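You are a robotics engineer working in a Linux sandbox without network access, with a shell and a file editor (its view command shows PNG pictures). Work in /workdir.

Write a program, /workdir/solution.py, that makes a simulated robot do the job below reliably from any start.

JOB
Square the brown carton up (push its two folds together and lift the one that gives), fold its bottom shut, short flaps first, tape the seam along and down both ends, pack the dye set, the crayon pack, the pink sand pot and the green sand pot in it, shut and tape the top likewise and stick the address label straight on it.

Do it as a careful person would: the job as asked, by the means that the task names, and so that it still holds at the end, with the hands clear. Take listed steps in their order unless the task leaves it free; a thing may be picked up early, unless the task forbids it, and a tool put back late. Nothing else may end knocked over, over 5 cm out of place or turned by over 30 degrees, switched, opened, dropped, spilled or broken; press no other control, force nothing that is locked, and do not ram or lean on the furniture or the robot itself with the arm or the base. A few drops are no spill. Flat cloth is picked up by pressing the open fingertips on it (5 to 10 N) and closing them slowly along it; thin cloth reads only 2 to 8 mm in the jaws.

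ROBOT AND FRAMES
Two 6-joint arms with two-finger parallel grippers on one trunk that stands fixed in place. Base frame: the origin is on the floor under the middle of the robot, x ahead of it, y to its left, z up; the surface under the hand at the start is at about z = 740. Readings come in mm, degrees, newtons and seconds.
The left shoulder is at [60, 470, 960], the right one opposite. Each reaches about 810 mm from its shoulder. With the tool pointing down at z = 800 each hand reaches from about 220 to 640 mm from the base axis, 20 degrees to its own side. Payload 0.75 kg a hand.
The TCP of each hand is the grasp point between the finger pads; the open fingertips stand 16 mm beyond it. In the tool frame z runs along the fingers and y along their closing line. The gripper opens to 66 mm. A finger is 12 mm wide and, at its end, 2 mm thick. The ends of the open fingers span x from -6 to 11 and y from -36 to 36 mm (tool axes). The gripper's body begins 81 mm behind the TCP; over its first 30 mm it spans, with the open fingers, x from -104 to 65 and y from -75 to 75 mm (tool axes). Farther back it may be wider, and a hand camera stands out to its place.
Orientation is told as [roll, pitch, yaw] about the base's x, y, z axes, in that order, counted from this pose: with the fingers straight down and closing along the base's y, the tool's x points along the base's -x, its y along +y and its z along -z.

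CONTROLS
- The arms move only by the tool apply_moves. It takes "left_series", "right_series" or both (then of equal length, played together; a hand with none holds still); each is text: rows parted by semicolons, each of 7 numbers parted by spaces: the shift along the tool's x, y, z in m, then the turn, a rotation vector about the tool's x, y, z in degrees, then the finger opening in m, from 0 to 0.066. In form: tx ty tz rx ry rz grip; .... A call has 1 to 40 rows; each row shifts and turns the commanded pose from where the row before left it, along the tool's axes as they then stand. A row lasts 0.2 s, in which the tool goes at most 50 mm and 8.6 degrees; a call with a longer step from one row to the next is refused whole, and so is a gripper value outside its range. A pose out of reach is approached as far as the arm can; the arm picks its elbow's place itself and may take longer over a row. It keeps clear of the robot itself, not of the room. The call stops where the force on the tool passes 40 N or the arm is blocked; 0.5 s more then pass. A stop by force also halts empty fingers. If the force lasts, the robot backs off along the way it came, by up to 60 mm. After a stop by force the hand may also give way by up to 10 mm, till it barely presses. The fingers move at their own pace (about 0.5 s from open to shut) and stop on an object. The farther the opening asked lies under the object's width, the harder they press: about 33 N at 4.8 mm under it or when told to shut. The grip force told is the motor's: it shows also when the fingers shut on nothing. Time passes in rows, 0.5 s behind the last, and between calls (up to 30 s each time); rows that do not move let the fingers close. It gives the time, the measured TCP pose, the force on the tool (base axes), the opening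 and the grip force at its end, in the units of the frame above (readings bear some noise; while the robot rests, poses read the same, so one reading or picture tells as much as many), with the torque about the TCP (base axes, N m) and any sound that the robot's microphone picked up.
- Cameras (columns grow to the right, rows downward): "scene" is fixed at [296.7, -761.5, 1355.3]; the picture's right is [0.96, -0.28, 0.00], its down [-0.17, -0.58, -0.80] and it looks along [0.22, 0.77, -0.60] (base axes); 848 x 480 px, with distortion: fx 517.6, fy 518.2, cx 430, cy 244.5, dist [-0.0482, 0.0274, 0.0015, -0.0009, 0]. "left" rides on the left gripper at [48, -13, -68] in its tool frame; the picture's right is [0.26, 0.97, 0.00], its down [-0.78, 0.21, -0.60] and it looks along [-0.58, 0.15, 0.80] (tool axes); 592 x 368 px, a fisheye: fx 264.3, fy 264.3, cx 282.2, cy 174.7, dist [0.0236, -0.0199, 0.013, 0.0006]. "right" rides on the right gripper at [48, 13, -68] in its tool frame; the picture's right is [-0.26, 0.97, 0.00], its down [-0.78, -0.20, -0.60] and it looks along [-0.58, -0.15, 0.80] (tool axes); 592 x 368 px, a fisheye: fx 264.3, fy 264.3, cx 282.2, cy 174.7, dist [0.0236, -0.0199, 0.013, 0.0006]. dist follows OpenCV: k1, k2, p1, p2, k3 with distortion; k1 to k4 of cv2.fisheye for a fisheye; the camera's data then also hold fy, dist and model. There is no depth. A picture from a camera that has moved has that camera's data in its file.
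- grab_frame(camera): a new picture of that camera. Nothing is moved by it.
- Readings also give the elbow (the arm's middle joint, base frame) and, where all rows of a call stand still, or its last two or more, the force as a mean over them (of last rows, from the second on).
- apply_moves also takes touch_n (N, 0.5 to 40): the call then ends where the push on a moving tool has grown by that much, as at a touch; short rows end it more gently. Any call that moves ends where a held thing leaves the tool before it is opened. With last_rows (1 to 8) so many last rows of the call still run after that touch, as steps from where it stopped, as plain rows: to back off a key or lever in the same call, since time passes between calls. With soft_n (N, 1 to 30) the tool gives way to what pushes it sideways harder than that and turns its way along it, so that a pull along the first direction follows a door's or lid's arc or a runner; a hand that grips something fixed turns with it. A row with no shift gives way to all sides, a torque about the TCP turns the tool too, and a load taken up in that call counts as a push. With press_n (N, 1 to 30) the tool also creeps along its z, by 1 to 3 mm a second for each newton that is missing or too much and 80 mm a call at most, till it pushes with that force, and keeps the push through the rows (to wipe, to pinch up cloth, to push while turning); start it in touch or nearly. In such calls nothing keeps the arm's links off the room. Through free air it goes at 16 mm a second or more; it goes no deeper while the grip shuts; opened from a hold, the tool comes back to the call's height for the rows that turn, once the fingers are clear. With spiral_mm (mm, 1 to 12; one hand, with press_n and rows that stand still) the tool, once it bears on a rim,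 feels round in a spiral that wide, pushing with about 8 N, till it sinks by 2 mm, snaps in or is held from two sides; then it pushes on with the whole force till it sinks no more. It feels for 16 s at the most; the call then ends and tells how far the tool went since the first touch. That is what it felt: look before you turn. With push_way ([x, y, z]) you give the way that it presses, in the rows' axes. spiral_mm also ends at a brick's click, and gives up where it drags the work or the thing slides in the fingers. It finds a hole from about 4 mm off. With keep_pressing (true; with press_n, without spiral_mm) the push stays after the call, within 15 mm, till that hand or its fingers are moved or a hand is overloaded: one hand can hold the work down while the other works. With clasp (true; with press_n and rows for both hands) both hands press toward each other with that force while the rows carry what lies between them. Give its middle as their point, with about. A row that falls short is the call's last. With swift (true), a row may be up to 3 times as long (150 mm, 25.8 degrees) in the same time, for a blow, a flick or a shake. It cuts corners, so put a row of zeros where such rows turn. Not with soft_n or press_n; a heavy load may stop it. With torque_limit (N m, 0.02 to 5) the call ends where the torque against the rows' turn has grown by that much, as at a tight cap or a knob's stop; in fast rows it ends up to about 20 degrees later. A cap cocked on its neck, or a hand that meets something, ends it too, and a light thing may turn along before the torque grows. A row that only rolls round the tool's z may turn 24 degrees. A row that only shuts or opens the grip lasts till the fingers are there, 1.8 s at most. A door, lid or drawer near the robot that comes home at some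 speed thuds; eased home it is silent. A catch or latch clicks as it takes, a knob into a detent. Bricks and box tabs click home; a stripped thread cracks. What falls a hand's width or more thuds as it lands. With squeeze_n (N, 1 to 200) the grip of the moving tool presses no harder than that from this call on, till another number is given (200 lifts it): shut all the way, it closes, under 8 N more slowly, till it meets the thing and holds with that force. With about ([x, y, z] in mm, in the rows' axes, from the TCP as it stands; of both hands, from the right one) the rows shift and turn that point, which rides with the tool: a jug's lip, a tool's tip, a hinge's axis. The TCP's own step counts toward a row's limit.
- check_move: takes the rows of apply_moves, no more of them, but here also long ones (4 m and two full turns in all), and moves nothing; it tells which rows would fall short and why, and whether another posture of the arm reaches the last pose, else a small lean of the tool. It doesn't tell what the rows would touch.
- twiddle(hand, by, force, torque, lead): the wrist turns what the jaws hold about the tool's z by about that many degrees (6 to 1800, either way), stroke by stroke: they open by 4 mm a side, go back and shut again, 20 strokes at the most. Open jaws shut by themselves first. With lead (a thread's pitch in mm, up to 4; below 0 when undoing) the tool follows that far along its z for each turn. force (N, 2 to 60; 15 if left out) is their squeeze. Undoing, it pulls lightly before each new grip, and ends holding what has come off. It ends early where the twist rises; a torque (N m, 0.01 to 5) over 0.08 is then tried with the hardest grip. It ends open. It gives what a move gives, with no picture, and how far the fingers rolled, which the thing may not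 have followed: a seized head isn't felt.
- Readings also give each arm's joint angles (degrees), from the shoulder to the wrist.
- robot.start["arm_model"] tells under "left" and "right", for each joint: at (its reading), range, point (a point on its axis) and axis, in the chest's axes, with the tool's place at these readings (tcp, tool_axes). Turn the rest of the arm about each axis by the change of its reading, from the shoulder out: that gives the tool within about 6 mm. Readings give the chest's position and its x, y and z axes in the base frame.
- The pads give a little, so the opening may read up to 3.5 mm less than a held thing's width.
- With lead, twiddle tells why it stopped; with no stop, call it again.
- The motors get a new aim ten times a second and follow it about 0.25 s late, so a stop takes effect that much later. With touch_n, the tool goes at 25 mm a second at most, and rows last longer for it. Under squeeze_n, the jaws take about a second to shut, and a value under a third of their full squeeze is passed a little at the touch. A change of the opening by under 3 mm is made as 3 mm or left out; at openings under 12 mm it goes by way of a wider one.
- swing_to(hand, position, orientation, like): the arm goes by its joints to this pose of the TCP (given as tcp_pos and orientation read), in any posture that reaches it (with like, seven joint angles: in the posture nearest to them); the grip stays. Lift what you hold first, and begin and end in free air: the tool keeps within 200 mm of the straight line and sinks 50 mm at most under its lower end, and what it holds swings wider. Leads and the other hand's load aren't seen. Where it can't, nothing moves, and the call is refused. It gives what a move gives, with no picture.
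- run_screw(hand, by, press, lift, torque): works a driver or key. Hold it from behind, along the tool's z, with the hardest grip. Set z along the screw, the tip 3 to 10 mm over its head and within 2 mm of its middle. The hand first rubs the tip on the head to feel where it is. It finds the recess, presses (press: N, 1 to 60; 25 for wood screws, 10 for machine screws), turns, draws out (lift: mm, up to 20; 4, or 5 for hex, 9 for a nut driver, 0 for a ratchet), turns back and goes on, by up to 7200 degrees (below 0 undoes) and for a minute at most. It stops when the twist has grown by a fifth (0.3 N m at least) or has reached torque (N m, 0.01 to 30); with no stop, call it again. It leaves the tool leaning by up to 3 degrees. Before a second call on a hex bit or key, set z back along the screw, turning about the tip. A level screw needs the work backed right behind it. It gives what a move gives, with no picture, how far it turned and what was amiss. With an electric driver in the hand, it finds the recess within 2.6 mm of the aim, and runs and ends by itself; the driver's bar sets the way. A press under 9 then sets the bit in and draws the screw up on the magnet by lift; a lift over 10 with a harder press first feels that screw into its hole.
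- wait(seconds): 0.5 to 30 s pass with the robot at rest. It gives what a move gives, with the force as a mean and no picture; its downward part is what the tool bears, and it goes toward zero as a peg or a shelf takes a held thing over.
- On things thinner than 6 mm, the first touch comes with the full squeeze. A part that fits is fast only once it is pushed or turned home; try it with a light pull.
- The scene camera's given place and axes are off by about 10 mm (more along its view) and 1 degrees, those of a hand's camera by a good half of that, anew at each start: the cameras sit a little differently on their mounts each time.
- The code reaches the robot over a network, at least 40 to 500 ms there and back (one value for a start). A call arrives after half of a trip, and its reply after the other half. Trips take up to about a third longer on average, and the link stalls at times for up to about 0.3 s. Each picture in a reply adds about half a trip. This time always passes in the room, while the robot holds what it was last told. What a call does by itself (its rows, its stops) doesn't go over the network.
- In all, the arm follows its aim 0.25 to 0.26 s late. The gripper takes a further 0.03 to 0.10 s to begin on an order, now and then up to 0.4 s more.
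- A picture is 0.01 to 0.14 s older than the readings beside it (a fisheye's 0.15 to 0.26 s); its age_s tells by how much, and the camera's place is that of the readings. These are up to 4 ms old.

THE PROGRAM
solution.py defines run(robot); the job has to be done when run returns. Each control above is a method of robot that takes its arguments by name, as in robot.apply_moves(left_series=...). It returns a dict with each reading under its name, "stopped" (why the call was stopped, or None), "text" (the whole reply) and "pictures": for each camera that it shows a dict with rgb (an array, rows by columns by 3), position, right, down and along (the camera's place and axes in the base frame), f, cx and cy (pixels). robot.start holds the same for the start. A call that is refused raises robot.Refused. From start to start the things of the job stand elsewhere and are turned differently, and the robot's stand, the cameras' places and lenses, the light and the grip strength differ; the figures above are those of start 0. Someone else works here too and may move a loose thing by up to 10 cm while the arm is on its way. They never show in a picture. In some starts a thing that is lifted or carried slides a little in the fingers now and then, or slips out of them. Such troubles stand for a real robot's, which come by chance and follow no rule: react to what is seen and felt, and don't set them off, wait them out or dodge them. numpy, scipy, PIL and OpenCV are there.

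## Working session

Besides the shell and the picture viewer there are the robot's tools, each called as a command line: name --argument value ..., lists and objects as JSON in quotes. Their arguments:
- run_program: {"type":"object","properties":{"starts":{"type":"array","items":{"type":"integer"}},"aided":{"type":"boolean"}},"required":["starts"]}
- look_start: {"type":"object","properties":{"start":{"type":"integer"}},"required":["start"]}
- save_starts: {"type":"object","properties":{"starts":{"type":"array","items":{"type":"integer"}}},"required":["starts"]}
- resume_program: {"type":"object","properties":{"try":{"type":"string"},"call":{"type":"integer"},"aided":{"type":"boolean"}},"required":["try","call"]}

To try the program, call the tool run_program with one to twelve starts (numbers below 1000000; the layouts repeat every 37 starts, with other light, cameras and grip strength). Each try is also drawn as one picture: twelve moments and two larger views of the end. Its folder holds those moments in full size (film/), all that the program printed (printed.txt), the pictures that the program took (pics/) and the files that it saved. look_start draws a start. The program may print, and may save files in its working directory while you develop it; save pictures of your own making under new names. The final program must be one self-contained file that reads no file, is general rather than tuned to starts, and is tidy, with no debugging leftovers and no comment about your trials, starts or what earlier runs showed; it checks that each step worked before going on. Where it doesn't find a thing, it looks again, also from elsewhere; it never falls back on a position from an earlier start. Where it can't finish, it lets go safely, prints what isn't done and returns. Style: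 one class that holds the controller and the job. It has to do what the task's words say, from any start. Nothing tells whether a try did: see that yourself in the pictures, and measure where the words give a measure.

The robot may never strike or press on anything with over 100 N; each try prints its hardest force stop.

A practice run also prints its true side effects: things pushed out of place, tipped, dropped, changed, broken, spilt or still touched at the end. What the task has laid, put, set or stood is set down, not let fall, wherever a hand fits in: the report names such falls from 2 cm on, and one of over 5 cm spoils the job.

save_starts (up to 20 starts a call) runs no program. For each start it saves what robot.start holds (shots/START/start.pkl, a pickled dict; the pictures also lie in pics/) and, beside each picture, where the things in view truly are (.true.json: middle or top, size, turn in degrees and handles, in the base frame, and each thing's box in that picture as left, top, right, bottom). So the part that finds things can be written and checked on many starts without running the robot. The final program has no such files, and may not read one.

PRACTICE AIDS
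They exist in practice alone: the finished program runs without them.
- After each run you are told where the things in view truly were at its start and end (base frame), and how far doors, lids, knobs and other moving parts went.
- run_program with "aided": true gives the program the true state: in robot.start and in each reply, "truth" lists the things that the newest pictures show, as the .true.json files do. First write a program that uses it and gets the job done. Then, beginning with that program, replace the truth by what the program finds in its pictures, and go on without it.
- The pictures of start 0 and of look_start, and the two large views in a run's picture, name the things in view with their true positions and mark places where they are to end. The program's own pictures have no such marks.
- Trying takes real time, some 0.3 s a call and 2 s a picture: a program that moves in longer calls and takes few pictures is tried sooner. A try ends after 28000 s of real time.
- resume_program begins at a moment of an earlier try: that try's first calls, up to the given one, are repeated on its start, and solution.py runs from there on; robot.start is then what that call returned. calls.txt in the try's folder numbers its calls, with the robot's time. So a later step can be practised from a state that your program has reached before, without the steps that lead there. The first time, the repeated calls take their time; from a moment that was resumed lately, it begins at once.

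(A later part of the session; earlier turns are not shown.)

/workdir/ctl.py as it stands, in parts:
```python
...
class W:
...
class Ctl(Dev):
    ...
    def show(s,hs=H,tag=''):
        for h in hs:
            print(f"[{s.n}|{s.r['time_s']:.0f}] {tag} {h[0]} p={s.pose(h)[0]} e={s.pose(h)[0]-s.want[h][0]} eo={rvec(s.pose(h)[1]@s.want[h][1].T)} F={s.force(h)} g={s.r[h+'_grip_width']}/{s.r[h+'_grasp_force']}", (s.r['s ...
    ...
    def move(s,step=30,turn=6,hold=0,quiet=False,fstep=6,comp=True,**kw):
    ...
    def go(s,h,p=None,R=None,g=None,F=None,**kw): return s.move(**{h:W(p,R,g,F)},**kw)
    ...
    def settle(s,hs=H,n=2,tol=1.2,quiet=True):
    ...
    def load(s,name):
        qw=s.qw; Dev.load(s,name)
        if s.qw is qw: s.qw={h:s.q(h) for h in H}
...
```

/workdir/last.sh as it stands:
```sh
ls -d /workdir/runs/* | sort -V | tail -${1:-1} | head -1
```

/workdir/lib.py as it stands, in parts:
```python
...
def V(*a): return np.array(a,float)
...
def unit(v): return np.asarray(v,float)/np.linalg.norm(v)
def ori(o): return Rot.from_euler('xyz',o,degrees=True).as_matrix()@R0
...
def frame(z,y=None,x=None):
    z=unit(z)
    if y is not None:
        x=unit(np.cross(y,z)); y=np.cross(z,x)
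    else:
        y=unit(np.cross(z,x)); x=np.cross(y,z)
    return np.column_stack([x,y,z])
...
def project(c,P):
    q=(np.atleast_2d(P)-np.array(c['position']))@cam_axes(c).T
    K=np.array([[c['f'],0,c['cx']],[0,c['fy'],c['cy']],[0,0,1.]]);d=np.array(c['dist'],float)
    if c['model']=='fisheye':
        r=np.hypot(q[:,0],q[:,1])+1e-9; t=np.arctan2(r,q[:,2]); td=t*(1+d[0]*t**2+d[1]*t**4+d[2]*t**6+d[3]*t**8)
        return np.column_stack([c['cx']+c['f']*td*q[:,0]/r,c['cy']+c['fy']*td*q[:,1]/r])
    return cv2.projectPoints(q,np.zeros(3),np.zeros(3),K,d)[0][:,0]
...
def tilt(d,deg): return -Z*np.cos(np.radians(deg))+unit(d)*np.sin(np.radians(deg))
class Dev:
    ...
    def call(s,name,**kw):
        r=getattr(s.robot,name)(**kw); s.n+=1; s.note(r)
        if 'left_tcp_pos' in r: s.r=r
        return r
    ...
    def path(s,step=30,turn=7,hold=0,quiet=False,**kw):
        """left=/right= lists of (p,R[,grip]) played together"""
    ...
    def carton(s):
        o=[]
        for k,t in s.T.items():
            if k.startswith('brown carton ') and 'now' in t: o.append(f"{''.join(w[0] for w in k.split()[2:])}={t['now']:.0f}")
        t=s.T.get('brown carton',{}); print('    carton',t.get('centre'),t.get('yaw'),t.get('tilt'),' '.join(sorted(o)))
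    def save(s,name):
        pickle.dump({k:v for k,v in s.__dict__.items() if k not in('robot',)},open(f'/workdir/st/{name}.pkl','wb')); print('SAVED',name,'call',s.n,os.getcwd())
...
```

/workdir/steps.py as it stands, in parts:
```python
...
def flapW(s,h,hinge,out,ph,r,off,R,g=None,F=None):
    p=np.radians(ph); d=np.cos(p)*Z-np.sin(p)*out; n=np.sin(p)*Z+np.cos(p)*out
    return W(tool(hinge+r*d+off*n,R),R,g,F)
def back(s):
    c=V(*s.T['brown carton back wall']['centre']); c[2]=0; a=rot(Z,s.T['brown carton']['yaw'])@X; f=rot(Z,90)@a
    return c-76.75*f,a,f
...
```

resume_program --try "030_start9" --call 58 --aided true

```text
start 9: the program ran to its end; ended at 205 s after 38 calls; force stops 0; side effects: party carton left bottom is still touched; picture: runs/032_start9/film.png
truly, at the start (base frame, mm): brown carton middle [437.0, -64.0, 742.0], turned -93.0 degrees; dye set middle [321.0, 134.0, 756.0], turned 102.0 degrees; brown carton inside top [395.0, -62.0, 818.0], turned -93.0 degrees; crayon pack middle [460.0, 193.0, 751.0], turned 107.0 degrees; sand pot middle [335.0, 304.0, 759.0], turned -78.0 degrees; sand pot middle [422.0, 339.0, 759.0], turned -13.0 degrees; address label middle [611.0, 151.0, 815.0], turned -103.0 degrees; brown carton left bottom flap middle [356.0, -25.0, 748.0], turned to 0.0 degrees (shut 90.0, open 0.0); brown carton front bottom flap middle [351.0, -60.0, 742.0], turned to 0.0 degrees (shut 90.0, open 0.0); brown carton left wall middle [439.0, -29.0, 748.0], turned to 2.0 degrees (shut 90.0, open 0.0); brown carton back bottom flap middle [343.0, -209.0, 751.0], turned to 0.0 degrees (shut 90.0, open 0.0); brown carton left top flap middle [521.0, -33.0, 748.0], turned to 0.0 degrees (shut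 90.0, open 0.0); brown carton back wall middle [429.0, -214.0, 751.0], turned to 178.0 degrees (shut 90.0, open 0.0); brown carton front top flap middle [523.0, -69.0, 742.0], turned to 0.0 degrees (shut 90.0, open 0.0); brown carton right bottom flap middle [345.0, -245.0, 744.0], turned to -0.0 degrees (shut 90.0, open 0.0); brown carton right wall middle [427.0, -249.0, 744.0], turned to 2.0 degrees (shut 90.0, open 0.0)
truly, at the end (base frame, mm): brown carton middle [318.0, -209.0, 864.0], turned -34.0 degrees; dye set middle [321.0, 134.0, 756.0], turned 102.0 degrees; brown carton inside top [361.0, -146.0, 906.0], turned -34.0 degrees; sand pot middle [422.0, 339.0, 759.0], turned -13.0 degrees; address label middle [611.0, 151.0, 815.0], turned -103.0 degrees; brown carton left bottom flap middle [300.0, -106.0, 895.0], turned to 110.0 degrees (shut 90.0, open 0.0); brown carton back bottom flap middle [410.0, -86.0, 950.0], turned to -0.3 degrees (shut 90.0, open 0.0); brown carton front bottom flap middle [319.0, -209.0, 950.0], turned to 1.2 degrees (shut 90.0, open 0.0); brown carton back wall middle [410.0, -86.0, 864.0], turned to 92.7 degrees (shut 90.0, open 0.0); brown carton left wall middle [272.0, -85.0, 864.0], turned to 87.3 degrees (shut 90.0, open 0.0); brown carton left top flap middle [271.0, -84.0, 782.0], turned to -1.2 degrees (shut 90.0, open 0.0); brown carton back top flap middle [410.0, -87.0, 778.0], turned to 1.0 degrees (shut 90.0, open 0.0); brown carton right bottom flap middle [428.0, -189.0, 922.0], turned to 68.6 degrees (shut 90.0, open 0.0); brown carton right wall middle [457.0, -210.0, 864.0], turned to 87.3 degrees (shut 90.0, open 0.0); brown carton front top flap middle [319.0, -209.0, 778.0], turned to 1.3 degrees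 (shut 90.0, open 0.0); brown carton right top flap middle [456.0, -210.0, 782.0], turned to 0.8 degrees (shut 90.0, open 0.0)
truly, parts that move: brown carton left bottom flap turns from 90 (shut) to 0 (open) degrees: 0 at the start, 0 to 110 on the way, 110 at the end; brown carton front bottom flap turns from 90 (shut) to 0 (open) degrees: 0 at the start, -1.8 to 4.9 on the way, 1.2 at the end; brown carton left wall turns from 90 (shut) to 0 (open) degrees: 2 at the start, 2 to 89.6 on the way, 87.3 at the end; brown carton back bottom flap turns from 90 (shut) to 0 (open) degrees: 0 at the start, -0.8 to 6.4 on the way, -0.3 at the end; brown carton left top flap turns from 90 (shut) to 0 (open) degrees: 0 at the start, -1.2 to 0 on the way, -1.2 at the end; brown carton back wall turns from 90 (shut) to 0 (open) degrees: 178 at the start, 90.5 to 178 on the way, 92.7 at the end; brown carton front top flap turns from 90 (shut) to 0 (open) degrees: 0 at the start, -2.5 to 4.3 on the way, 1.3 at the end; brown carton right bottom flap turns from 90 (shut) to 0 (open) degrees: -0 at the start, -0 to 116.1 on the way, 68.6 at the end
```

```bash
cd /workdir; bash lg
```

```text
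[ 401.7 -161.2    0. ] [ 0.7 -0.7  0. ] [0.7 0.7 0. ]
[60|136]  r p=[ 463.9 -116.7  968. ] e=[ 2.8  0.4 -5. ] eo=[-0.9  0.8  0.4] F=[-4.7 -4.  -1.3] g=24.6/0.0  
[61|137]  r p=[ 511.1 -162.7  967.5] e=[ 6.9 -4.  -5.5] eo=[-0.8  0.8 -0.5] F=[-9.9 -6.5 -2.9] g=24.6/0.0  
[62|138]  r p=[ 510.6 -162.   967.4] e=[ 6.4 -3.3 -5.6] eo=[-0.8  0.8 -0.2] F=[-3.4 -2.7  1.6] g=2.7/22.9  
    carton [343.0, -211.0, 864.0] -44.0 90 bbf=-0 btf=0 bw=93 fbf=-2 ftf=1 lbf=76 ltf=-1 lw=87 rbf=-0 rtf=1 rw=87
[63|140]  r p=[ 490.1 -136.2  967.6] e=[ 7.5 -1.9 -4.4] eo=[-0.7  0.6 -0.5] F=[9.5 7.  4.9] g=2.4/23.2  
    carton [321.0, -180.0, 864.0] -46.0 90 bbf=-0 btf=0 bw=93 fbf=-2 ftf=1 lbf=76 ltf=-1 lw=87 rbf=-0 rtf=1 rw=87
[65|143]  l p=[378.3 -15.9 973.1] e=[ 2.1 -0.2  1.8] eo=[-0.1 -0.1 -0.5] F=[ 2.  -0.7  3. ] g=50.0/0.0  
[68|147]  l p=[382.7  -9.4 969.6] e=[ 6.5  6.3 -1.7] eo=[0.1 0.8 1.3] F=[ 5.1 -5.9  0.7] g=2.7/22.3  
    carton [321.0, -185.0, 864.0] -44.0 90 bbf=0 btf=0 bw=93 fbf=-2 ftf=1 lbf=74 ltf=-1 lw=87 rbf=-0 rtf=1 rw=87
    carton [310.0, -184.0, 864.0] -47.0 90 bbf=1 btf=0 bw=93 fbf=-2 ftf=1 lbf=74 ltf=-1 lw=87 rbf=-0 rtf=1 rw=87
[72|159]  r p=[ 458.5 -227.6  967.6] e=[ 8.1 -4.9 -7.7] eo=[-1.1  1.3 -0.9] F=[10.3  0.4 -1. ] g=55.6/0.0  
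    carton [307.0, -183.0, 864.0] -47.0 90 bbf=1 btf=0 bw=93 fbf=-1 ftf=1 lbf=74 ltf=-1 lw=87 rbf=4 rtf=1 rw=87
[73|161]  r p=[ 450.7 -223.9  964.8] e=[ 13.1 -15.   -6.2] eo=[-1.3  0.9 -2.6] F=[12.  -0.9  0.4] g=55.6/0.1  
    carton [306.0, -183.0, 864.0] -47.0 90 bbf=1 btf=0 bw=93 fbf=-1 ftf=1 lbf=73 ltf=-1 lw=87 rbf=12 rtf=1 rw=87
[74|162]  r p=[ 443.9 -215.2  956. ] e=[ 17.4 -18.1  -4.6] eo=[-1.1  0.7 -3.5] F=[11.6 -2.4  1.5] g=55.6/0.0  
    carton [303.0, -182.0, 864.0] -48.0 90 bbf=1 btf=0 bw=93 fbf=-2 ftf=1 lbf=73 ltf=-1 lw=87 rbf=28 rtf=1 rw=87
[75|164]  r p=[ 437.1 -205.9  946.8] e=[ 18.5 -17.3   1.5] eo=[-0.3 -0.1 -3.2] F=[ 8.9 -4.8  7.5] g=55.1/0.1  
    carton [303.0, -182.0, 864.0] -48.0 90 bbf=0 btf=0 bw=93 fbf=-2 ftf=1 lbf=73 ltf=-1 lw=87 rbf=50 rtf=1 rw=87
[76|165]  r p=[ 436.7 -201.9  941.4] e=[ 22.  -17.5  14.5] eo=[ 1.2 -0.8 -3.4] F=[ 6.9 -7.4 22.5] g=54.8/0.1  
    carton [304.0, -180.0, 864.0] -48.0 90 bbf=-0 btf=2 bw=93 fbf=-2 ftf=1 lbf=73 ltf=-1 lw=87 rbf=61 rtf=1 rw=87
[77|166]  r p=[ 437.  -199.7  936.8] e=[ 21.4 -14.3  31. ] eo=[ 1.6 -1.  -4.4] F=[ 3.2 -9.5 34.3] g=56.4/1.7  
    carton [305.0, -179.0, 864.0] -48.0 90 bbf=-1 btf=3 bw=93 fbf=-1 ftf=1 lbf=63 ltf=-1 lw=87 rbf=72 rtf=1 rw=87
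    carton [304.0, -182.0, 864.0] -48.0 90 bbf=1 btf=1 bw=93 fbf=-1 ftf=1 lbf=63 ltf=-1 lw=87 rbf=116 rtf=1 rw=87
    carton [304.0, -183.0, 864.0] -48.0 90 bbf=1 btf=1 bw=93 fbf=-1 ftf=1 lbf=63 ltf=-1 lw=87 rbf=106 rtf=1 rw=87
SAVED shorts call 79 /workdir/runs/032_start9
[81|186]  r p=[ 312.4 -197.3  971.3] e=[ 2.   0.6 -4.3] eo=[-1.1  0.7 -0. ] F=[-3.8 -4.6 -0.2] g=55.6/0.0  
    carton [318.0, -179.0, 864.0] -46.0 90 bbf=1 btf=1 bw=92 fbf=1 ftf=-0 lbf=63 ltf=-1 lw=88 rbf=80 rtf=1 rw=88
[82|187]  r p=[ 324.1 -187.   966.2] e=[ 0.9 -0.6 -5.7] eo=[-1.4  0.8  0.4] F=[-6.9 -5.9  0.6] g=55.6/0.1  
    carton [336.0, -177.0, 864.0] -44.0 90 bbf=3 btf=1 bw=91 fbf=4 ftf=-0 lbf=63 ltf=-1 lw=89 rbf=69 rtf=1 rw=89
[83|189]  r p=[ 335.5 -179.1  956.5] e=[ 1.3 -2.6 -6.1] eo=[-1.8  0.8  0.4] F=[-6.8 -9.   1.2] g=55.6/0.2  
    carton [354.0, -173.0, 864.0] -41.0 90 bbf=5 btf=1 bw=91 fbf=5 ftf=-0 lbf=63 ltf=-1 lw=89 rbf=69 rtf=1 rw=89
[84|190]  r p=[ 343.1 -174.3  941.2] e=[ 0.9 -5.  -7.6] eo=[-2.3  0.6  0.6] F=[ -9.6 -10.6   0.3] g=55.6/0.1  
    carton [365.0, -168.0, 864.0] -40.0 90 bbf=6 btf=1 bw=90 fbf=5 ftf=-0 lbf=63 ltf=-1 lw=90 rbf=69 rtf=1 rw=90
[85|191]  r p=[ 345.4 -170.   923.4] e=[-0.9 -4.3 -8.7] eo=[-2.4  0.8  1. ] F=[-5.4 -6.8  2.5] g=55.4/0.0  
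    carton [370.0, -165.0, 864.0] -40.0 90 bbf=6 btf=1 bw=90 fbf=2 ftf=-1 lbf=63 ltf=-1 lw=90 rbf=69 rtf=1 rw=90
[86|192]  r p=[ 345.6 -170.5  923. ] e=[-0.7 -4.8 -9.1] eo=[-2.   1.   0.2] F=[-4.7 -5.4 10.1] g=55.6/0.1  
    carton [370.0, -165.0, 864.0] -40.0 89 bbf=6 btf=1 bw=90 fbf=2 ftf=-2 lbf=63 ltf=-1 lw=90 rbf=69 rtf=1 rw=90
SAVED front call 86 /workdir/runs/032_start9
[88|196]  l p=[389.5  -6.7 976.8] e=[4.8 6.4 1.5] eo=[-0.1  0.3  0.9] F=[-1.9  6.  -1.6] g=65.9/0.1  
    carton [373.0, -163.0, 864.0] -39.0 87 bbf=3 btf=1 bw=92 fbf=1 ftf=-2 lbf=63 ltf=-1 lw=88 rbf=69 rtf=1 rw=88
[89|197]  l p=[395.8 -10.  975.4] e=[22.2 17.4  1.5] eo=[ 0.2 -0.1  2.4] F=[-1.3 12.3  2.2] g=65.9/0.1  
    carton [374.0, -165.0, 864.0] -40.0 88 bbf=2 btf=1 bw=92 fbf=1 ftf=-0 lbf=63 ltf=-1 lw=88 rbf=69 rtf=1 rw=88
[90|198]  l p=[400.9 -13.2 969.1] e=[36.7 26.2  4.3] eo=[ 0.6 -0.5  3.8] F=[-0.3 15.8  4.1] g=65.9/0.2  
    carton [372.0, -169.0, 864.0] -42.0 90 bbf=4 btf=1 bw=91 fbf=1 ftf=4 lbf=63 ltf=-1 lw=89 rbf=69 rtf=1 rw=89
[91|200]  l p=[405.3 -16.  960.1] e=[46.6 30.5  9.5] eo=[ 0.7 -1.5  4. ] F=[ 3.3 12.2  7.4] g=65.9/0.1  
    carton [372.0, -169.0, 864.0] -43.0 90 bbf=4 btf=1 bw=91 fbf=1 ftf=4 lbf=63 ltf=-1 lw=89 rbf=69 rtf=1 rw=89
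[92|201]  l p=[408.3 -17.2 950.4] e=[51.6 31.8 14.9] eo=[ 0.8 -2.5  4. ] F=[ 7.1 10.5 12.9] g=66.2/0.2  
    carton [371.0, -169.0, 864.0] -43.0 90 bbf=4 btf=1 bw=91 fbf=1 ftf=4 lbf=63 ltf=-1 lw=89 rbf=69 rtf=1 rw=89
[93|202]  l p=[409.2 -17.6 944.9] e=[53.4 32.6 16.6] eo=[ 0.6 -2.6  4.3] F=[ 8.4  9.  13. ] g=66.2/0.2  
    carton [371.0, -169.0, 864.0] -43.0 90 bbf=4 btf=1 bw=91 fbf=1 ftf=4 lbf=65 ltf=-1 lw=89 rbf=69 rtf=1 rw=89
[94|203]  l p=[408.6 -14.9 928.7] e=[52.8 35.3  0.4] eo=[ 1.8 -1.5  4.7] F=[11.9  3.6 13. ] g=65.9/0.0  
    carton [371.0, -169.0, 864.0] -43.0 90 bbf=4 btf=1 bw=91 fbf=1 ftf=4 lbf=86 ltf=-1 lw=89 rbf=69 rtf=1 rw=89
    carton [318.0, -209.0, 864.0] -34.0 90 bbf=-0 btf=1 bw=93 fbf=1 ftf=4 lbf=110 ltf=-1 lw=87 rbf=69 rtf=1 rw=87
SAVED closed call 96 /workdir/runs/032_start9
```

View /workdir/runs/032_start9/film.png

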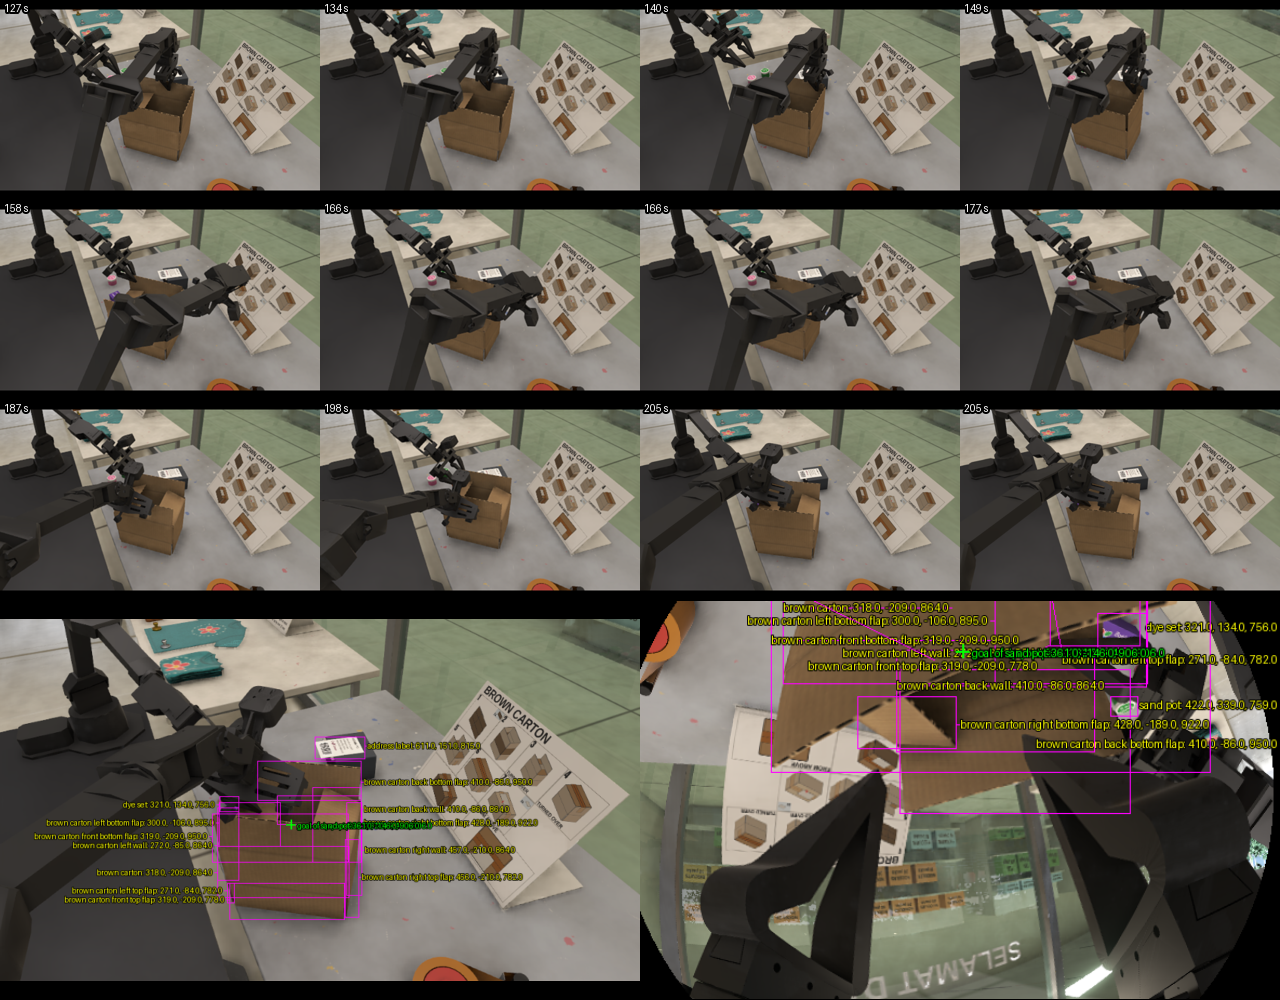

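```bash
cd /workdir
cat > solution.py <<'E'
import sys; sys.path.insert(0,'/workdir')
from steps import *
def run(robot):
    s=Ctl(robot); s.load('shorts'); M,a,f=back(s); print(M,a,f); zh=908
    hr=M+110*a+zh*Z-15*f; RR=frame(tilt(f,10),x=-f)
    wr=lambda ph,r=45,off=6: flapW(s,'right',hr,a,ph,r,off,RR,0)
    s.move(right=[W(s.want['right'][0]+20*Z),wr(50,110),wr(90,45,35)],quiet=True); s.settle('right')
    for ph in (100,115,130,145,160):
        s.move(right=wr(ph),step=8); s.carton()
    s.pic('right')
    for i in range(3): s.call('wait',seconds=5); s.carton(); s.show(['right'])
    s.move(right=[wr(130),wr(100),wr(80,50,40)],step=15); s.carton()
    s.call('wait',seconds=5); s.carton()
    s.move(right=wr(60,110,10),step=15); s.carton(); s.save('rover')
E
python3 dry.py shorts
```

```text
dry ok, time 217.09999999999994
```

resume_program --try "032_start9" --call 79 --aided true

```text
start 9: the program ran to its end; ended at 222 s after 15 calls; force stops 1, the hardest at 40 N; side effects: party carton back bottom is still touched; picture: runs/033_start9/film.png
truly, at the start (base frame, mm): brown carton middle [437.0, -64.0, 742.0], turned -93.0 degrees; dye set middle [321.0, 134.0, 756.0], turned 102.0 degrees; brown carton inside top [395.0, -62.0, 818.0], turned -93.0 degrees; crayon pack middle [460.0, 193.0, 751.0], turned 107.0 degrees; sand pot middle [335.0, 304.0, 759.0], turned -78.0 degrees; sand pot middle [422.0, 339.0, 759.0], turned -13.0 degrees; address label middle [611.0, 151.0, 815.0], turned -103.0 degrees; brown carton left bottom flap middle [356.0, -25.0, 748.0], turned to 0.0 degrees (shut 90.0, open 0.0); brown carton front bottom flap middle [351.0, -60.0, 742.0], turned to 0.0 degrees (shut 90.0, open 0.0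); brown carton left wall middle [439.0, -29.0, 748.0], turned to 2.0 degrees (shut 90.0, open 0.0); brown carton back bottom flap middle [343.0, -209.0, 751.0], turned to 0.0 degrees (shut 90.0, open 0.0); brown carton left top flap middle [521.0, -33.0, 748.0], turned to 0.0 degrees (shut 90.0, open 0.0); brown carton back wall middle [429.0, -214.0, 751.0], turned to 178.0 degrees (shut 90.0, open 0.0); brown carton front top flap middle [523.0, -69.0, 742.0], turned to 0.0 degrees (shut 90.0, open 0.0); brown carton right bottom flap middle [345.0, -245.0, 744.0], turned to -0.0 degrees (shut 90.0, open 0.0); brown carton right wall middle [427.0, -249.0, 744.0], turned to 2.0 degrees (shut 90.0, open 0.0)
truly, at the end (base frame, mm): brown carton middle [307.0, -180.0, 864.0], turned -48.0 degrees; dye set middle [321.0, 134.0, 756.0], turned 102.0 degrees; brown carton inside top [364.0, -129.0, 906.0], turned -48.0 degrees; sand pot middle [335.0, 304.0, 759.0], turned -78.0 degrees; sand pot middle [422.0, 339.0, 759.0], turned -13.0 degrees; address label middle [611.0, 151.0, 815.0], turned -103.0 degrees; brown carton front bottom flap middle [307.0, -180.0, 950.0], turned to 0.5 degrees (shut 90.0, open 0.0); brown carton back bottom flap middle [425.0, -83.0, 951.0], turned to 1.1 degrees (shut 90.0, open 0.0); brown carton left bottom flap middle [313.0, -74.0, 926.0], turned to 63.1 degrees (shut 90.0, open 0.0); brown carton right bottom flap middle [417.0, -185.0, 900.0], turned to 101.9 degrees (shut 90.0, open 0.0); brown carton left wall middle [291.0, -48.0, 864.0], turned to 87.4 degrees (shut 90.0, open 0.0); brown carton back wall middle [425.0, -82.0, 864.0], turned to 92.6 degrees (shut 90.0, open 0.0); brown carton right wall middle [441.0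, -214.0, 864.0], turned to 87.4 degrees (shut 90.0, open 0.0); brown carton left top flap middle [290.0, -47.0, 782.0], turned to -1.2 degrees (shut 90.0, open 0.0); brown carton back top flap middle [424.0, -82.0, 778.0], turned to 1.4 degrees (shut 90.0, open 0.0); brown carton front top flap middle [307.0, -180.0, 778.0], turned to 0.0 degrees (shut 90.0, open 0.0)
truly, parts that move: brown carton left bottom flap turns from 90 (shut) to 0 (open) degrees: 0 at the start, 0 to 76.3 on the way, 63.1 at the end; brown carton front bottom flap turns from 90 (shut) to 0 (open) degrees: 0 at the start, -1.8 to 2.5 on the way, 0.5 at the end; brown carton left wall turns from 90 (shut) to 0 (open) degrees: 2 at the start, 2 to 88.3 on the way, 87.4 at the end; brown carton back bottom flap turns from 90 (shut) to 0 (open) degrees: 0 at the start, -0.8 to 1.3 on the way, 1.1 at the end; brown carton left top flap turns from 90 (shut) to 0 (open) degrees: 0 at the start, -1.2 to 0 on the way, -1.2 at the end; brown carton back wall turns from 90 (shut) to 0 (open) degrees: 178 at the start, 91.7 to 178 on the way, 92.6 at the end; brown carton front top flap turns from 90 (shut) to 0 (open) degrees: 0 at the start, -3.6 to 0 on the way, 0 at the end; brown carton right bottom flap turns from 90 (shut) to 0 (open) degrees: -0 at the start, -0 to 116.1 on the way, 101.9 at the end
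```

```bash
cd /workdir; bash lg
```

```text
[ 365.  -135.4    0. ] [ 0.7 -0.7  0. ] [0.7 0.7 0. ]
[83|188]  r p=[ 397.4 -196.5  927.5] e=[ 2.4 -1.2  5.6] eo=[ 0.3 -0.5 -0.3] F=[0.5 0.1 5.7] g=0.0/18.1  
    carton [305.0, -183.0, 864.0] -48.0 90 bbf=1 btf=1 bw=93 fbf=-1 ftf=-0 lbf=63 ltf=-1 lw=87 rbf=105 rtf=1 rw=87
[84|189]  r p=[ 400.  -194.7  925.9] e=[ 3.6  2.1 15.7] eo=[ 1.3 -1.6 -0.3] F=[ 1.7  1.3 21.6] g=0.0/17.6  
    carton [305.0, -182.0, 864.0] -48.0 89 bbf=1 btf=1 bw=93 fbf=-1 ftf=-0 lbf=63 ltf=-1 lw=87 rbf=97 rtf=1 rw=87
[85|190]  r p=[ 403.4 -192.3  926. ] e=[ 3.7  8.2 26.6] eo=[ 2.8 -2.3 -1. ] F=[ 1.   2.4 35.3] g=0.0/18.0  
    carton [307.0, -181.0, 864.0] -48.0 89 bbf=1 btf=1 bw=93 fbf=-1 ftf=-2 lbf=63 ltf=-1 lw=87 rbf=93 rtf=1 rw=87
[86|192]  r p=[ 405.6 -190.6  930.1] e=[ 0.8 15.6 39.8] eo=[ 4.  -2.8 -1.6] F=[-2.9 -1.6  7.1] g=0.0/0.0 stopped in row 2 (right hand): the force on the tool passed  
    carton [309.0, -179.0, 864.0] -48.0 90 bbf=1 btf=1 bw=93 fbf=0 ftf=-4 lbf=63 ltf=-1 lw=87 rbf=93 rtf=1 rw=87
[87|194]  r p=[ 404.6 -196.7  913.4] e=[-6.7 16.7 29.9] eo=[ 3.4 -3.1  0.3] F=[-9.8  0.7 33.1] g=0.0/0.1  
    carton [310.0, -179.0, 864.0] -48.0 90 bbf=1 btf=1 bw=92 fbf=2 ftf=-2 lbf=63 ltf=-1 lw=88 rbf=110 rtf=1 rw=88
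    carton [311.0, -179.0, 864.0] -48.0 90 bbf=1 btf=2 bw=92 fbf=2 ftf=-2 lbf=63 ltf=-1 lw=88 rbf=111 rtf=1 rw=88
[89|200]  r p=[ 404.9 -196.8  912.7] e=[-6.4 16.6 29.2] eo=[ 3.5 -3.1  0.5] F=[-8.2  0.2 33.3] g=0.0/0.1  
    carton [311.0, -179.0, 864.0] -48.0 90 bbf=1 btf=2 bw=92 fbf=2 ftf=-2 lbf=63 ltf=-1 lw=88 rbf=111 rtf=1 rw=88
[90|206]  r p=[ 405.3 -196.9  912.5] e=[-6.  16.5 29. ] eo=[ 3.5 -3.1  0.6] F=[-8.2  1.2 33.1] g=0.0/0.2  
    carton [311.0, -179.0, 864.0] -48.0 90 bbf=1 btf=3 bw=92 fbf=2 ftf=-2 lbf=63 ltf=-1 lw=88 rbf=111 rtf=1 rw=88
[91|212]  r p=[ 405.6 -196.7  912.3] e=[-5.7 16.7 28.8] eo=[ 3.5 -3.1  0.7] F=[-8.9  1.9 33.7] g=0.0/0.0  
[92|214]  r p=[ 392.8 -200.2  970.9] e=[-4.3 -2.6 -0.9] eo=[ 0.3 -0.6  0.2] F=[ 0.3  0.9 -4.3] g=0.0/0.0  
    carton [307.0, -180.0, 864.0] -48.0 90 bbf=1 btf=1 bw=93 fbf=0 ftf=0 lbf=63 ltf=-1 lw=87 rbf=102 rtf=1 rw=87
    carton [307.0, -180.0, 864.0] -48.0 90 bbf=1 btf=1 bw=93 fbf=0 ftf=0 lbf=63 ltf=-1 lw=87 rbf=102 rtf=1 rw=87
[94|222]  r p=[ 359.5 -164.1  988.5] e=[-5.5 -2.2  1.1] eo=[ 0.4 -0.4  0.2] F=[ 0.3  0.7 -3.5] g=0.0/0.1  
    carton [307.0, -180.0, 864.0] -48.0 90 bbf=1 btf=1 bw=93 fbf=0 ftf=0 lbf=63 ltf=-1 lw=87 rbf=102 rtf=1 rw=87
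SAVED rover call 94 /workdir/runs/033_start9
```

```bash
cd /workdir; cat > solution.py <<'E'
import sys; sys.path.insert(0,'/workdir')
from steps import *
def run(robot):
    s=Ctl(robot)
    def look(eye,at):
        z=unit(at-eye); c,r,al=CAM['left']; dn=np.cross(al,r)
        Rc=frame(z,y=Z); R=Rc@np.linalg.inv(np.column_stack([r,dn,al])); R=Rot.from_matrix(R).as_matrix(); return W(eye-R@c,R,66)
    P=V(400,-120,860)
    RL=frame(tilt(-Y,40),x=-Z)
    s.move(right=W(P,frame(-Z,x=Y),0),left=W(V(400,60,880),RL),quiet=True); s.pic('left')
    s.go('right',R=frame(-Z,x=-X),quiet=True); s.pic('left')
    s.go('right',R=frame(-Z,x=-Y),quiet=True); s.pic('left')
E
python3 dry.py 9
```

```text
dry ok, time 11.8
```

run_program --starts '[9]' --aided true

```text
start 9: the program ran to its end; ended at 13 s after 6 calls; force stops 0; side effects: none; picture: runs/034_start9/film.png
truly, at the start (base frame, mm): brown carton middle [437.0, -64.0, 742.0], turned -93.0 degrees; dye set middle [321.0, 134.0, 756.0], turned 102.0 degrees; brown carton inside top [395.0, -62.0, 818.0], turned -93.0 degrees; crayon pack middle [460.0, 193.0, 751.0], turned 107.0 degrees; sand pot middle [335.0, 304.0, 759.0], turned -78.0 degrees; sand pot middle [422.0, 339.0, 759.0], turned -13.0 degrees; address label middle [611.0, 151.0, 815.0], turned -103.0 degrees; brown carton left bottom flap middle [356.0, -25.0, 748.0], turned to 0.0 degrees (shut 90.0, open 0.0); brown carton front bottom flap middle [351.0, -60.0, 742.0], turned to 0.0 degrees (shut 90.0, open 0.0); brown carton left wall middle [439.0, -29.0, 748.0], turned to 2.0 degrees (shut 90.0, open 0.0); brown carton back bottom flap middle [343.0, -209.0, 751.0], turned to 0.0 degrees (shut 90.0, open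 0.0); brown carton left top flap middle [521.0, -33.0, 748.0], turned to 0.0 degrees (shut 90.0, open 0.0); brown carton back wall middle [429.0, -214.0, 751.0], turned to 178.0 degrees (shut 90.0, open 0.0); brown carton front top flap middle [523.0, -69.0, 742.0], turned to 0.0 degrees (shut 90.0, open 0.0); brown carton right bottom flap middle [345.0, -245.0, 744.0], turned to -0.0 degrees (shut 90.0, open 0.0); brown carton right wall middle [427.0, -249.0, 744.0], turned to 2.0 degrees (shut 90.0, open 0.0)
truly, at the end (base frame, mm): brown carton middle [437.0, -64.0, 742.0], turned -93.0 degrees; dye set middle [321.0, 134.0, 756.0], turned 102.0 degrees; brown carton inside top [395.0, -62.0, 818.0], turned -93.0 degrees; crayon pack middle [460.0, 193.0, 751.0], turned 107.0 degrees; sand pot middle [335.0, 304.0, 759.0], turned -78.0 degrees; address label middle [611.0, 151.0, 815.0], turned -103.0 degrees; brown carton front bottom flap middle [351.0, -60.0, 742.0], turned to 0.0 degrees (shut 90.0, open 0.0); brown carton left wall middle [439.0, -29.0, 748.0], turned to 2.0 degrees (shut 90.0, open 0.0); brown carton back wall middle [429.0, -214.0, 751.0], turned to 178.0 degrees (shut 90.0, open 0.0); brown carton left bottom flap middle [356.0, -25.0, 748.0], turned to 0.0 degrees (shut 90.0, open 0.0); brown carton back bottom flap middle [343.0, -209.0, 751.0], turned to 0.0 degrees (shut 90.0, open 0.0); brown carton right wall middle [427.0, -249.0, 744.0], turned to 2.0 degrees (shut 90.0, open 0.0); brown carton front top flap middle [523.0, -69.0, 742.0], turned to 0.0 degrees (shut 90.0, open 0.0); brown carton right bottom flap middle [345.0, -245.0, 744.0], turned to -0.0 degrees (shut 90.0, open 0.0); brown carton left top flap middle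 [521.0, -33.0, 748.0], turned to 0.0 degrees (shut 90.0, open 0.0); brown carton back top flap middle [515.0, -218.0, 751.0], turned to 0.0 degrees (shut 90.0, open 0.0)
truly, parts that move: brown carton left bottom flap turns from 90 (shut) to 0 (open) degrees: 0 at the start, 0 to 0 on the way, 0 at the end; brown carton front bottom flap turns from 90 (shut) to 0 (open) degrees: 0 at the start, 0 to 0 on the way, 0 at the end; brown carton left wall turns from 90 (shut) to 0 (open) degrees: 2 at the start, 2 to 2 on the way, 2 at the end; brown carton back bottom flap turns from 90 (shut) to 0 (open) degrees: 0 at the start, 0 to 0 on the way, 0 at the end; brown carton left top flap turns from 90 (shut) to 0 (open) degrees: 0 at the start, 0 to 0 on the way, 0 at the end; brown carton back wall turns from 90 (shut) to 0 (open) degrees: 178 at the start, 178 to 178 on the way, 178 at the end; brown carton front top flap turns from 90 (shut) to 0 (open) degrees: 0 at the start, 0 to 0 on the way, 0 at the end; brown carton right bottom flap turns from 90 (shut) to 0 (open) degrees: -0 at the start, -0 to -0 on the way, -0 at the end
```

```bash
cd /workdir; cat > ov.py <<'E'
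import sys,glob,pickle
from lib import *
d=sys.argv[1]; ims=[]
for fn in sorted(glob.glob(d+'/*_left.pkl')):
    c,T,r=pickle.load(open(fn,'rb')); p=V(*r['right_tcp_pos']); R=ori(r['right_orientation'])
    n=unit(p-V(*c['position'])); ax=0 if abs(R[:,0]@n)<abs(R[:,1]@n) else 1
    g=np.mgrid[-30:200:.35,-130:130:.35]; P=p+16*R[:,2]-g[0].reshape(-1,1)*R[:,2]+g[1].reshape(-1,1)*R[:,ax]
    uv=project(c,P).reshape(*g[0].shape,2).astype(np.float32); im=cv2.remap(np.ascontiguousarray(c['rgb']),uv[...,0],uv[...,1],cv2.INTER_CUBIC)
    im=(255*(im/255.)**.5).astype(np.uint8)
    for k in range(-125,130,25): x=int((k+130)/.35); im[::4,x]=(255,255,0); cv2.putText(im,str(k),(x-10,12),0,.4,(255,0,0))
    for k in range(0,200,25): y=int((k+30)/.35); im[y,::4]=(255,255,0); cv2.putText(im,str(k),(0,y),0,.4,(255,0,0))
    cv2.putText(im,'xy'[ax],(30,40),0,1,(255,0,0)); ims.append(im)
cv2.imwrite('v/a.png',np.hstack(ims)[...,::-1])
E
python3 ov.py $(bash last.sh)
```

```text
(no output)
```

View /workdir/v/a.png

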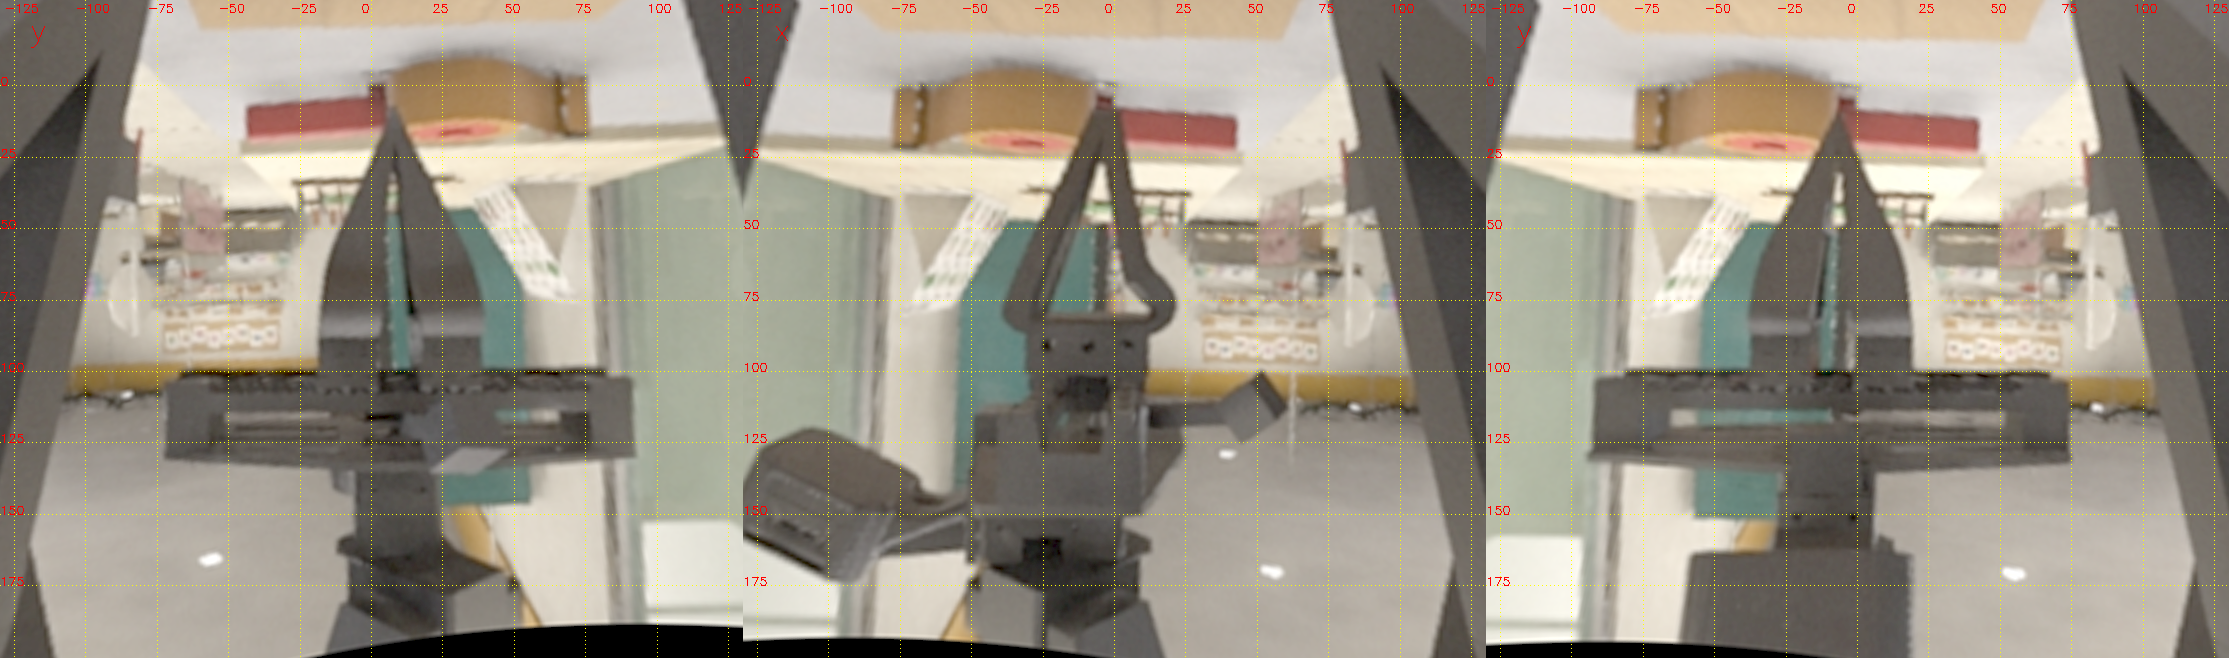

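```bash
cd /workdir
cat > solution.py <<'E'
import sys; sys.path.insert(0,'/workdir')
from steps import *
def run(robot):
    s=Ctl(robot); s.load('shorts'); M,a,f=back(s); print(M,a,f); zh=908
    hr=M+110*a+zh*Z+25*f; RR=frame(tilt(f,10),x=-f)
    wr=lambda ph,r=45,off=6: flapW(s,'right',hr,a,ph,r,off,RR,0)
    s.move(right=[W(s.want['right'][0]+20*Z),wr(50,110),wr(90,45,35)],quiet=True); s.settle('right')
    for ph in (100,115,130,145,160):
        s.move(right=wr(ph),step=8); s.carton()
    s.pic('right')
    for i in range(3): s.call('wait',seconds=5); s.carton(); s.show(['right'])
    s.move(right=[wr(130),wr(100),wr(80,50,40)],step=15); s.carton()
    s.call('wait',seconds=5); s.carton()
    s.move(right=wr(60,110,10),step=15); s.carton(); s.save('rover')
E
python3 dry.py shorts
```

```text
dry ok, time 217.09999999999994
```

resume_program --try "032_start9" --call 79 --aided true

```text
start 9: the program ran to its end; ended at 221 s after 15 calls; force stops 0; side effects: party carton back bottom is still touched; picture: runs/035_start9/film.png
truly, at the start (base frame, mm): brown carton middle [437.0, -64.0, 742.0], turned -93.0 degrees; dye set middle [321.0, 134.0, 756.0], turned 102.0 degrees; brown carton inside top [395.0, -62.0, 818.0], turned -93.0 degrees; crayon pack middle [460.0, 193.0, 751.0], turned 107.0 degrees; sand pot middle [335.0, 304.0, 759.0], turned -78.0 degrees; sand pot middle [422.0, 339.0, 759.0], turned -13.0 degrees; address label middle [611.0, 151.0, 815.0], turned -103.0 degrees; brown carton left bottom flap middle [356.0, -25.0, 748.0], turned to 0.0 degrees (shut 90.0, open 0.0); brown carton front bottom flap middle [351.0, -60.0, 742.0], turned to 0.0 degrees (shut 90.0, open 0.0); brown carton left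 wall middle [439.0, -29.0, 748.0], turned to 2.0 degrees (shut 90.0, open 0.0); brown carton back bottom flap middle [343.0, -209.0, 751.0], turned to 0.0 degrees (shut 90.0, open 0.0); brown carton left top flap middle [521.0, -33.0, 748.0], turned to 0.0 degrees (shut 90.0, open 0.0); brown carton back wall middle [429.0, -214.0, 751.0], turned to 178.0 degrees (shut 90.0, open 0.0); brown carton front top flap middle [523.0, -69.0, 742.0], turned to 0.0 degrees (shut 90.0, open 0.0); brown carton right bottom flap middle [345.0, -245.0, 744.0], turned to -0.0 degrees (shut 90.0, open 0.0); brown carton right wall middle [427.0, -249.0, 744.0], turned to 2.0 degrees (shut 90.0, open 0.0)
truly, at the end (base frame, mm): brown carton middle [304.0, -182.0, 864.0], turned -48.0 degrees; dye set middle [321.0, 134.0, 756.0], turned 102.0 degrees; brown carton inside top [361.0, -131.0, 907.0], turned -48.0 degrees; sand pot middle [335.0, 304.0, 759.0], turned -78.0 degrees; sand pot middle [422.0, 339.0, 759.0], turned -13.0 degrees; address label middle [611.0, 151.0, 815.0], turned -103.0 degrees; brown carton back bottom flap middle [422.0, -85.0, 952.0], turned to 0.6 degrees (shut 90.0, open 0.0); brown carton left bottom flap middle [310.0, -77.0, 927.0], turned to 63.1 degrees (shut 90.0, open 0.0); brown carton front bottom flap middle [303.0, -183.0, 951.0], turned to -1.4 degrees (shut 90.0, open 0.0); brown carton right bottom flap middle [418.0, -191.0, 889.0], turned to 122.2 degrees (shut 90.0, open 0.0); brown carton back wall middle [423.0, -84.0, 866.0], turned to 93.0 degrees (shut 90.0, open 0.0); brown carton left wall middle [288.0, -50.0, 866.0], turned to 87.0 degrees (shut 90.0, open 0.0); brown carton right wall middle [439.0, -216.0, 865.0],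 turned to 87.0 degrees (shut 90.0, open 0.0); brown carton left top flap middle [288.0, -49.0, 783.0], turned to -1.2 degrees (shut 90.0, open 0.0); brown carton back top flap middle [423.0, -84.0, 780.0], turned to 1.3 degrees (shut 90.0, open 0.0); brown carton right top flap middle [439.0, -214.0, 782.0], turned to 0.8 degrees (shut 90.0, open 0.0)
truly, parts that move: brown carton left bottom flap turns from 90 (shut) to 0 (open) degrees: 0 at the start, 0 to 63.2 on the way, 63.1 at the end; brown carton front bottom flap turns from 90 (shut) to 0 (open) degrees: 0 at the start, -1.4 to 0 on the way, -1.4 at the end; brown carton left wall turns from 90 (shut) to 0 (open) degrees: 2 at the start, 2 to 87.3 on the way, 87 at the end; brown carton back bottom flap turns from 90 (shut) to 0 (open) degrees: 0 at the start, 0 to 1 on the way, 0.6 at the end; brown carton left top flap turns from 90 (shut) to 0 (open) degrees: 0 at the start, -1.2 to 0 on the way, -1.2 at the end; brown carton back wall turns from 90 (shut) to 0 (open) degrees: 178 at the start, 92.7 to 178 on the way, 93 at the end; brown carton front top flap turns from 90 (shut) to 0 (open) degrees: 0 at the start, -0.3 to 0 on the way, -0.3 at the end; brown carton right bottom flap turns from 90 (shut) to 0 (open) degrees: -0 at the start, -0 to 147.4 on the way, 122.2 at the end
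```

```bash
cd /workdir; bash lg
```

```text
[ 365.  -135.4    0. ] [ 0.7 -0.7  0. ] [0.7 0.7 0. ]
[83|188]  r p=[ 426.1 -171.4  926.1] e=[ 1.4 -2.9  4.2] eo=[ 0.  -0.6  0. ] F=[0.6 0.4 1.7] g=0.0/18.1  
    carton [305.0, -183.0, 864.0] -48.0 90 bbf=1 btf=1 bw=93 fbf=-1 ftf=-0 lbf=63 ltf=-1 lw=87 rbf=105 rtf=1 rw=87
[84|189]  r p=[ 427.  -171.5  916.3] e=[ 0.9 -1.5  6.1] eo=[ 0.2 -0.7 -0.2] F=[0.7 1.1 6.8] g=0.0/17.3  
    carton [305.0, -183.0, 864.0] -47.0 90 bbf=1 btf=1 bw=93 fbf=-1 ftf=-0 lbf=63 ltf=-1 lw=87 rbf=105 rtf=1 rw=87
[85|190]  r p=[ 429.4 -173.9  906.8] e=[-0.  -0.2  7.4] eo=[ 0.4 -0.7 -0.2] F=[ 0.2 -0.2  5.7] g=0.0/18.0  
    carton [305.0, -183.0, 865.0] -47.0 90 bbf=1 btf=1 bw=93 fbf=-1 ftf=-0 lbf=63 ltf=-1 lw=87 rbf=118 rtf=1 rw=87
[86|192]  r p=[ 433.3 -177.8  897.8] e=[-1.2  1.6  7.5] eo=[ 0.5 -0.7 -0.1] F=[0.  1.  5.2] g=0.0/18.1  
    carton [305.0, -183.0, 865.0] -47.0 90 bbf=1 btf=1 bw=93 fbf=-1 ftf=-0 lbf=63 ltf=-1 lw=87 rbf=132 rtf=1 rw=87
[87|193]  r p=[ 437.1 -181.3  890. ] e=[-3.9  5.3  6.5] eo=[ 0.5 -0.5  0.2] F=[-1.8  2.   5.6] g=0.0/18.1  
    carton [305.0, -182.0, 865.0] -47.0 90 bbf=1 btf=1 bw=93 fbf=-1 ftf=-0 lbf=63 ltf=-1 lw=87 rbf=143 rtf=1 rw=87
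    carton [305.0, -182.0, 865.0] -47.0 90 bbf=1 btf=1 bw=93 fbf=-1 ftf=-0 lbf=63 ltf=-1 lw=87 rbf=146 rtf=1 rw=87
[89|199]  r p=[ 437.8 -182.9  888.7] e=[-3.2  3.7  5.2] eo=[ 0.5 -0.5  0. ] F=[-1.3  2.   4.2] g=0.0/18.4  
    carton [305.0, -182.0, 865.0] -47.0 90 bbf=1 btf=1 bw=93 fbf=-1 ftf=-0 lbf=63 ltf=-1 lw=87 rbf=147 rtf=1 rw=87
[90|205]  r p=[ 437.6 -183.4  887.7] e=[-3.4  3.2  4.2] eo=[ 0.5 -0.4 -0.1] F=[-1.3  1.9  3.4] g=0.0/18.0  
    carton [305.0, -183.0, 865.0] -47.0 90 bbf=1 btf=1 bw=93 fbf=-1 ftf=-0 lbf=63 ltf=-1 lw=87 rbf=147 rtf=1 rw=87
[91|211]  r p=[ 437.6 -183.6  887.2] e=[-3.4  3.   3.7] eo=[ 0.4 -0.3 -0.1] F=[-1.7  1.6  2.8] g=0.0/17.7  
[92|213]  r p=[ 427.3 -173.2  971.4] e=[ 0.5 -2.4 -0.4] eo=[-0.  -0.3 -0.3] F=[-0.2  0.4 -4.1] g=0.0/18.1  
    carton [305.0, -182.0, 865.0] -47.0 90 bbf=1 btf=1 bw=93 fbf=-1 ftf=-0 lbf=63 ltf=-1 lw=87 rbf=122 rtf=1 rw=87
    carton [304.0, -182.0, 864.0] -48.0 89 bbf=1 btf=1 bw=93 fbf=-1 ftf=-0 lbf=63 ltf=-1 lw=87 rbf=122 rtf=1 rw=87
[94|221]  r p=[ 394.9 -136.9  987.7] e=[ 0.2 -1.7  0.3] eo=[-0.2 -0.4 -0.3] F=[ 0.7  1.6 -3.7] g=0.0/18.0  
    carton [304.0, -182.0, 864.0] -48.0 89 bbf=1 btf=1 bw=93 fbf=-1 ftf=-0 lbf=63 ltf=-1 lw=87 rbf=122 rtf=1 rw=87
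SAVED rover call 94 /workdir/runs/035_start9
```

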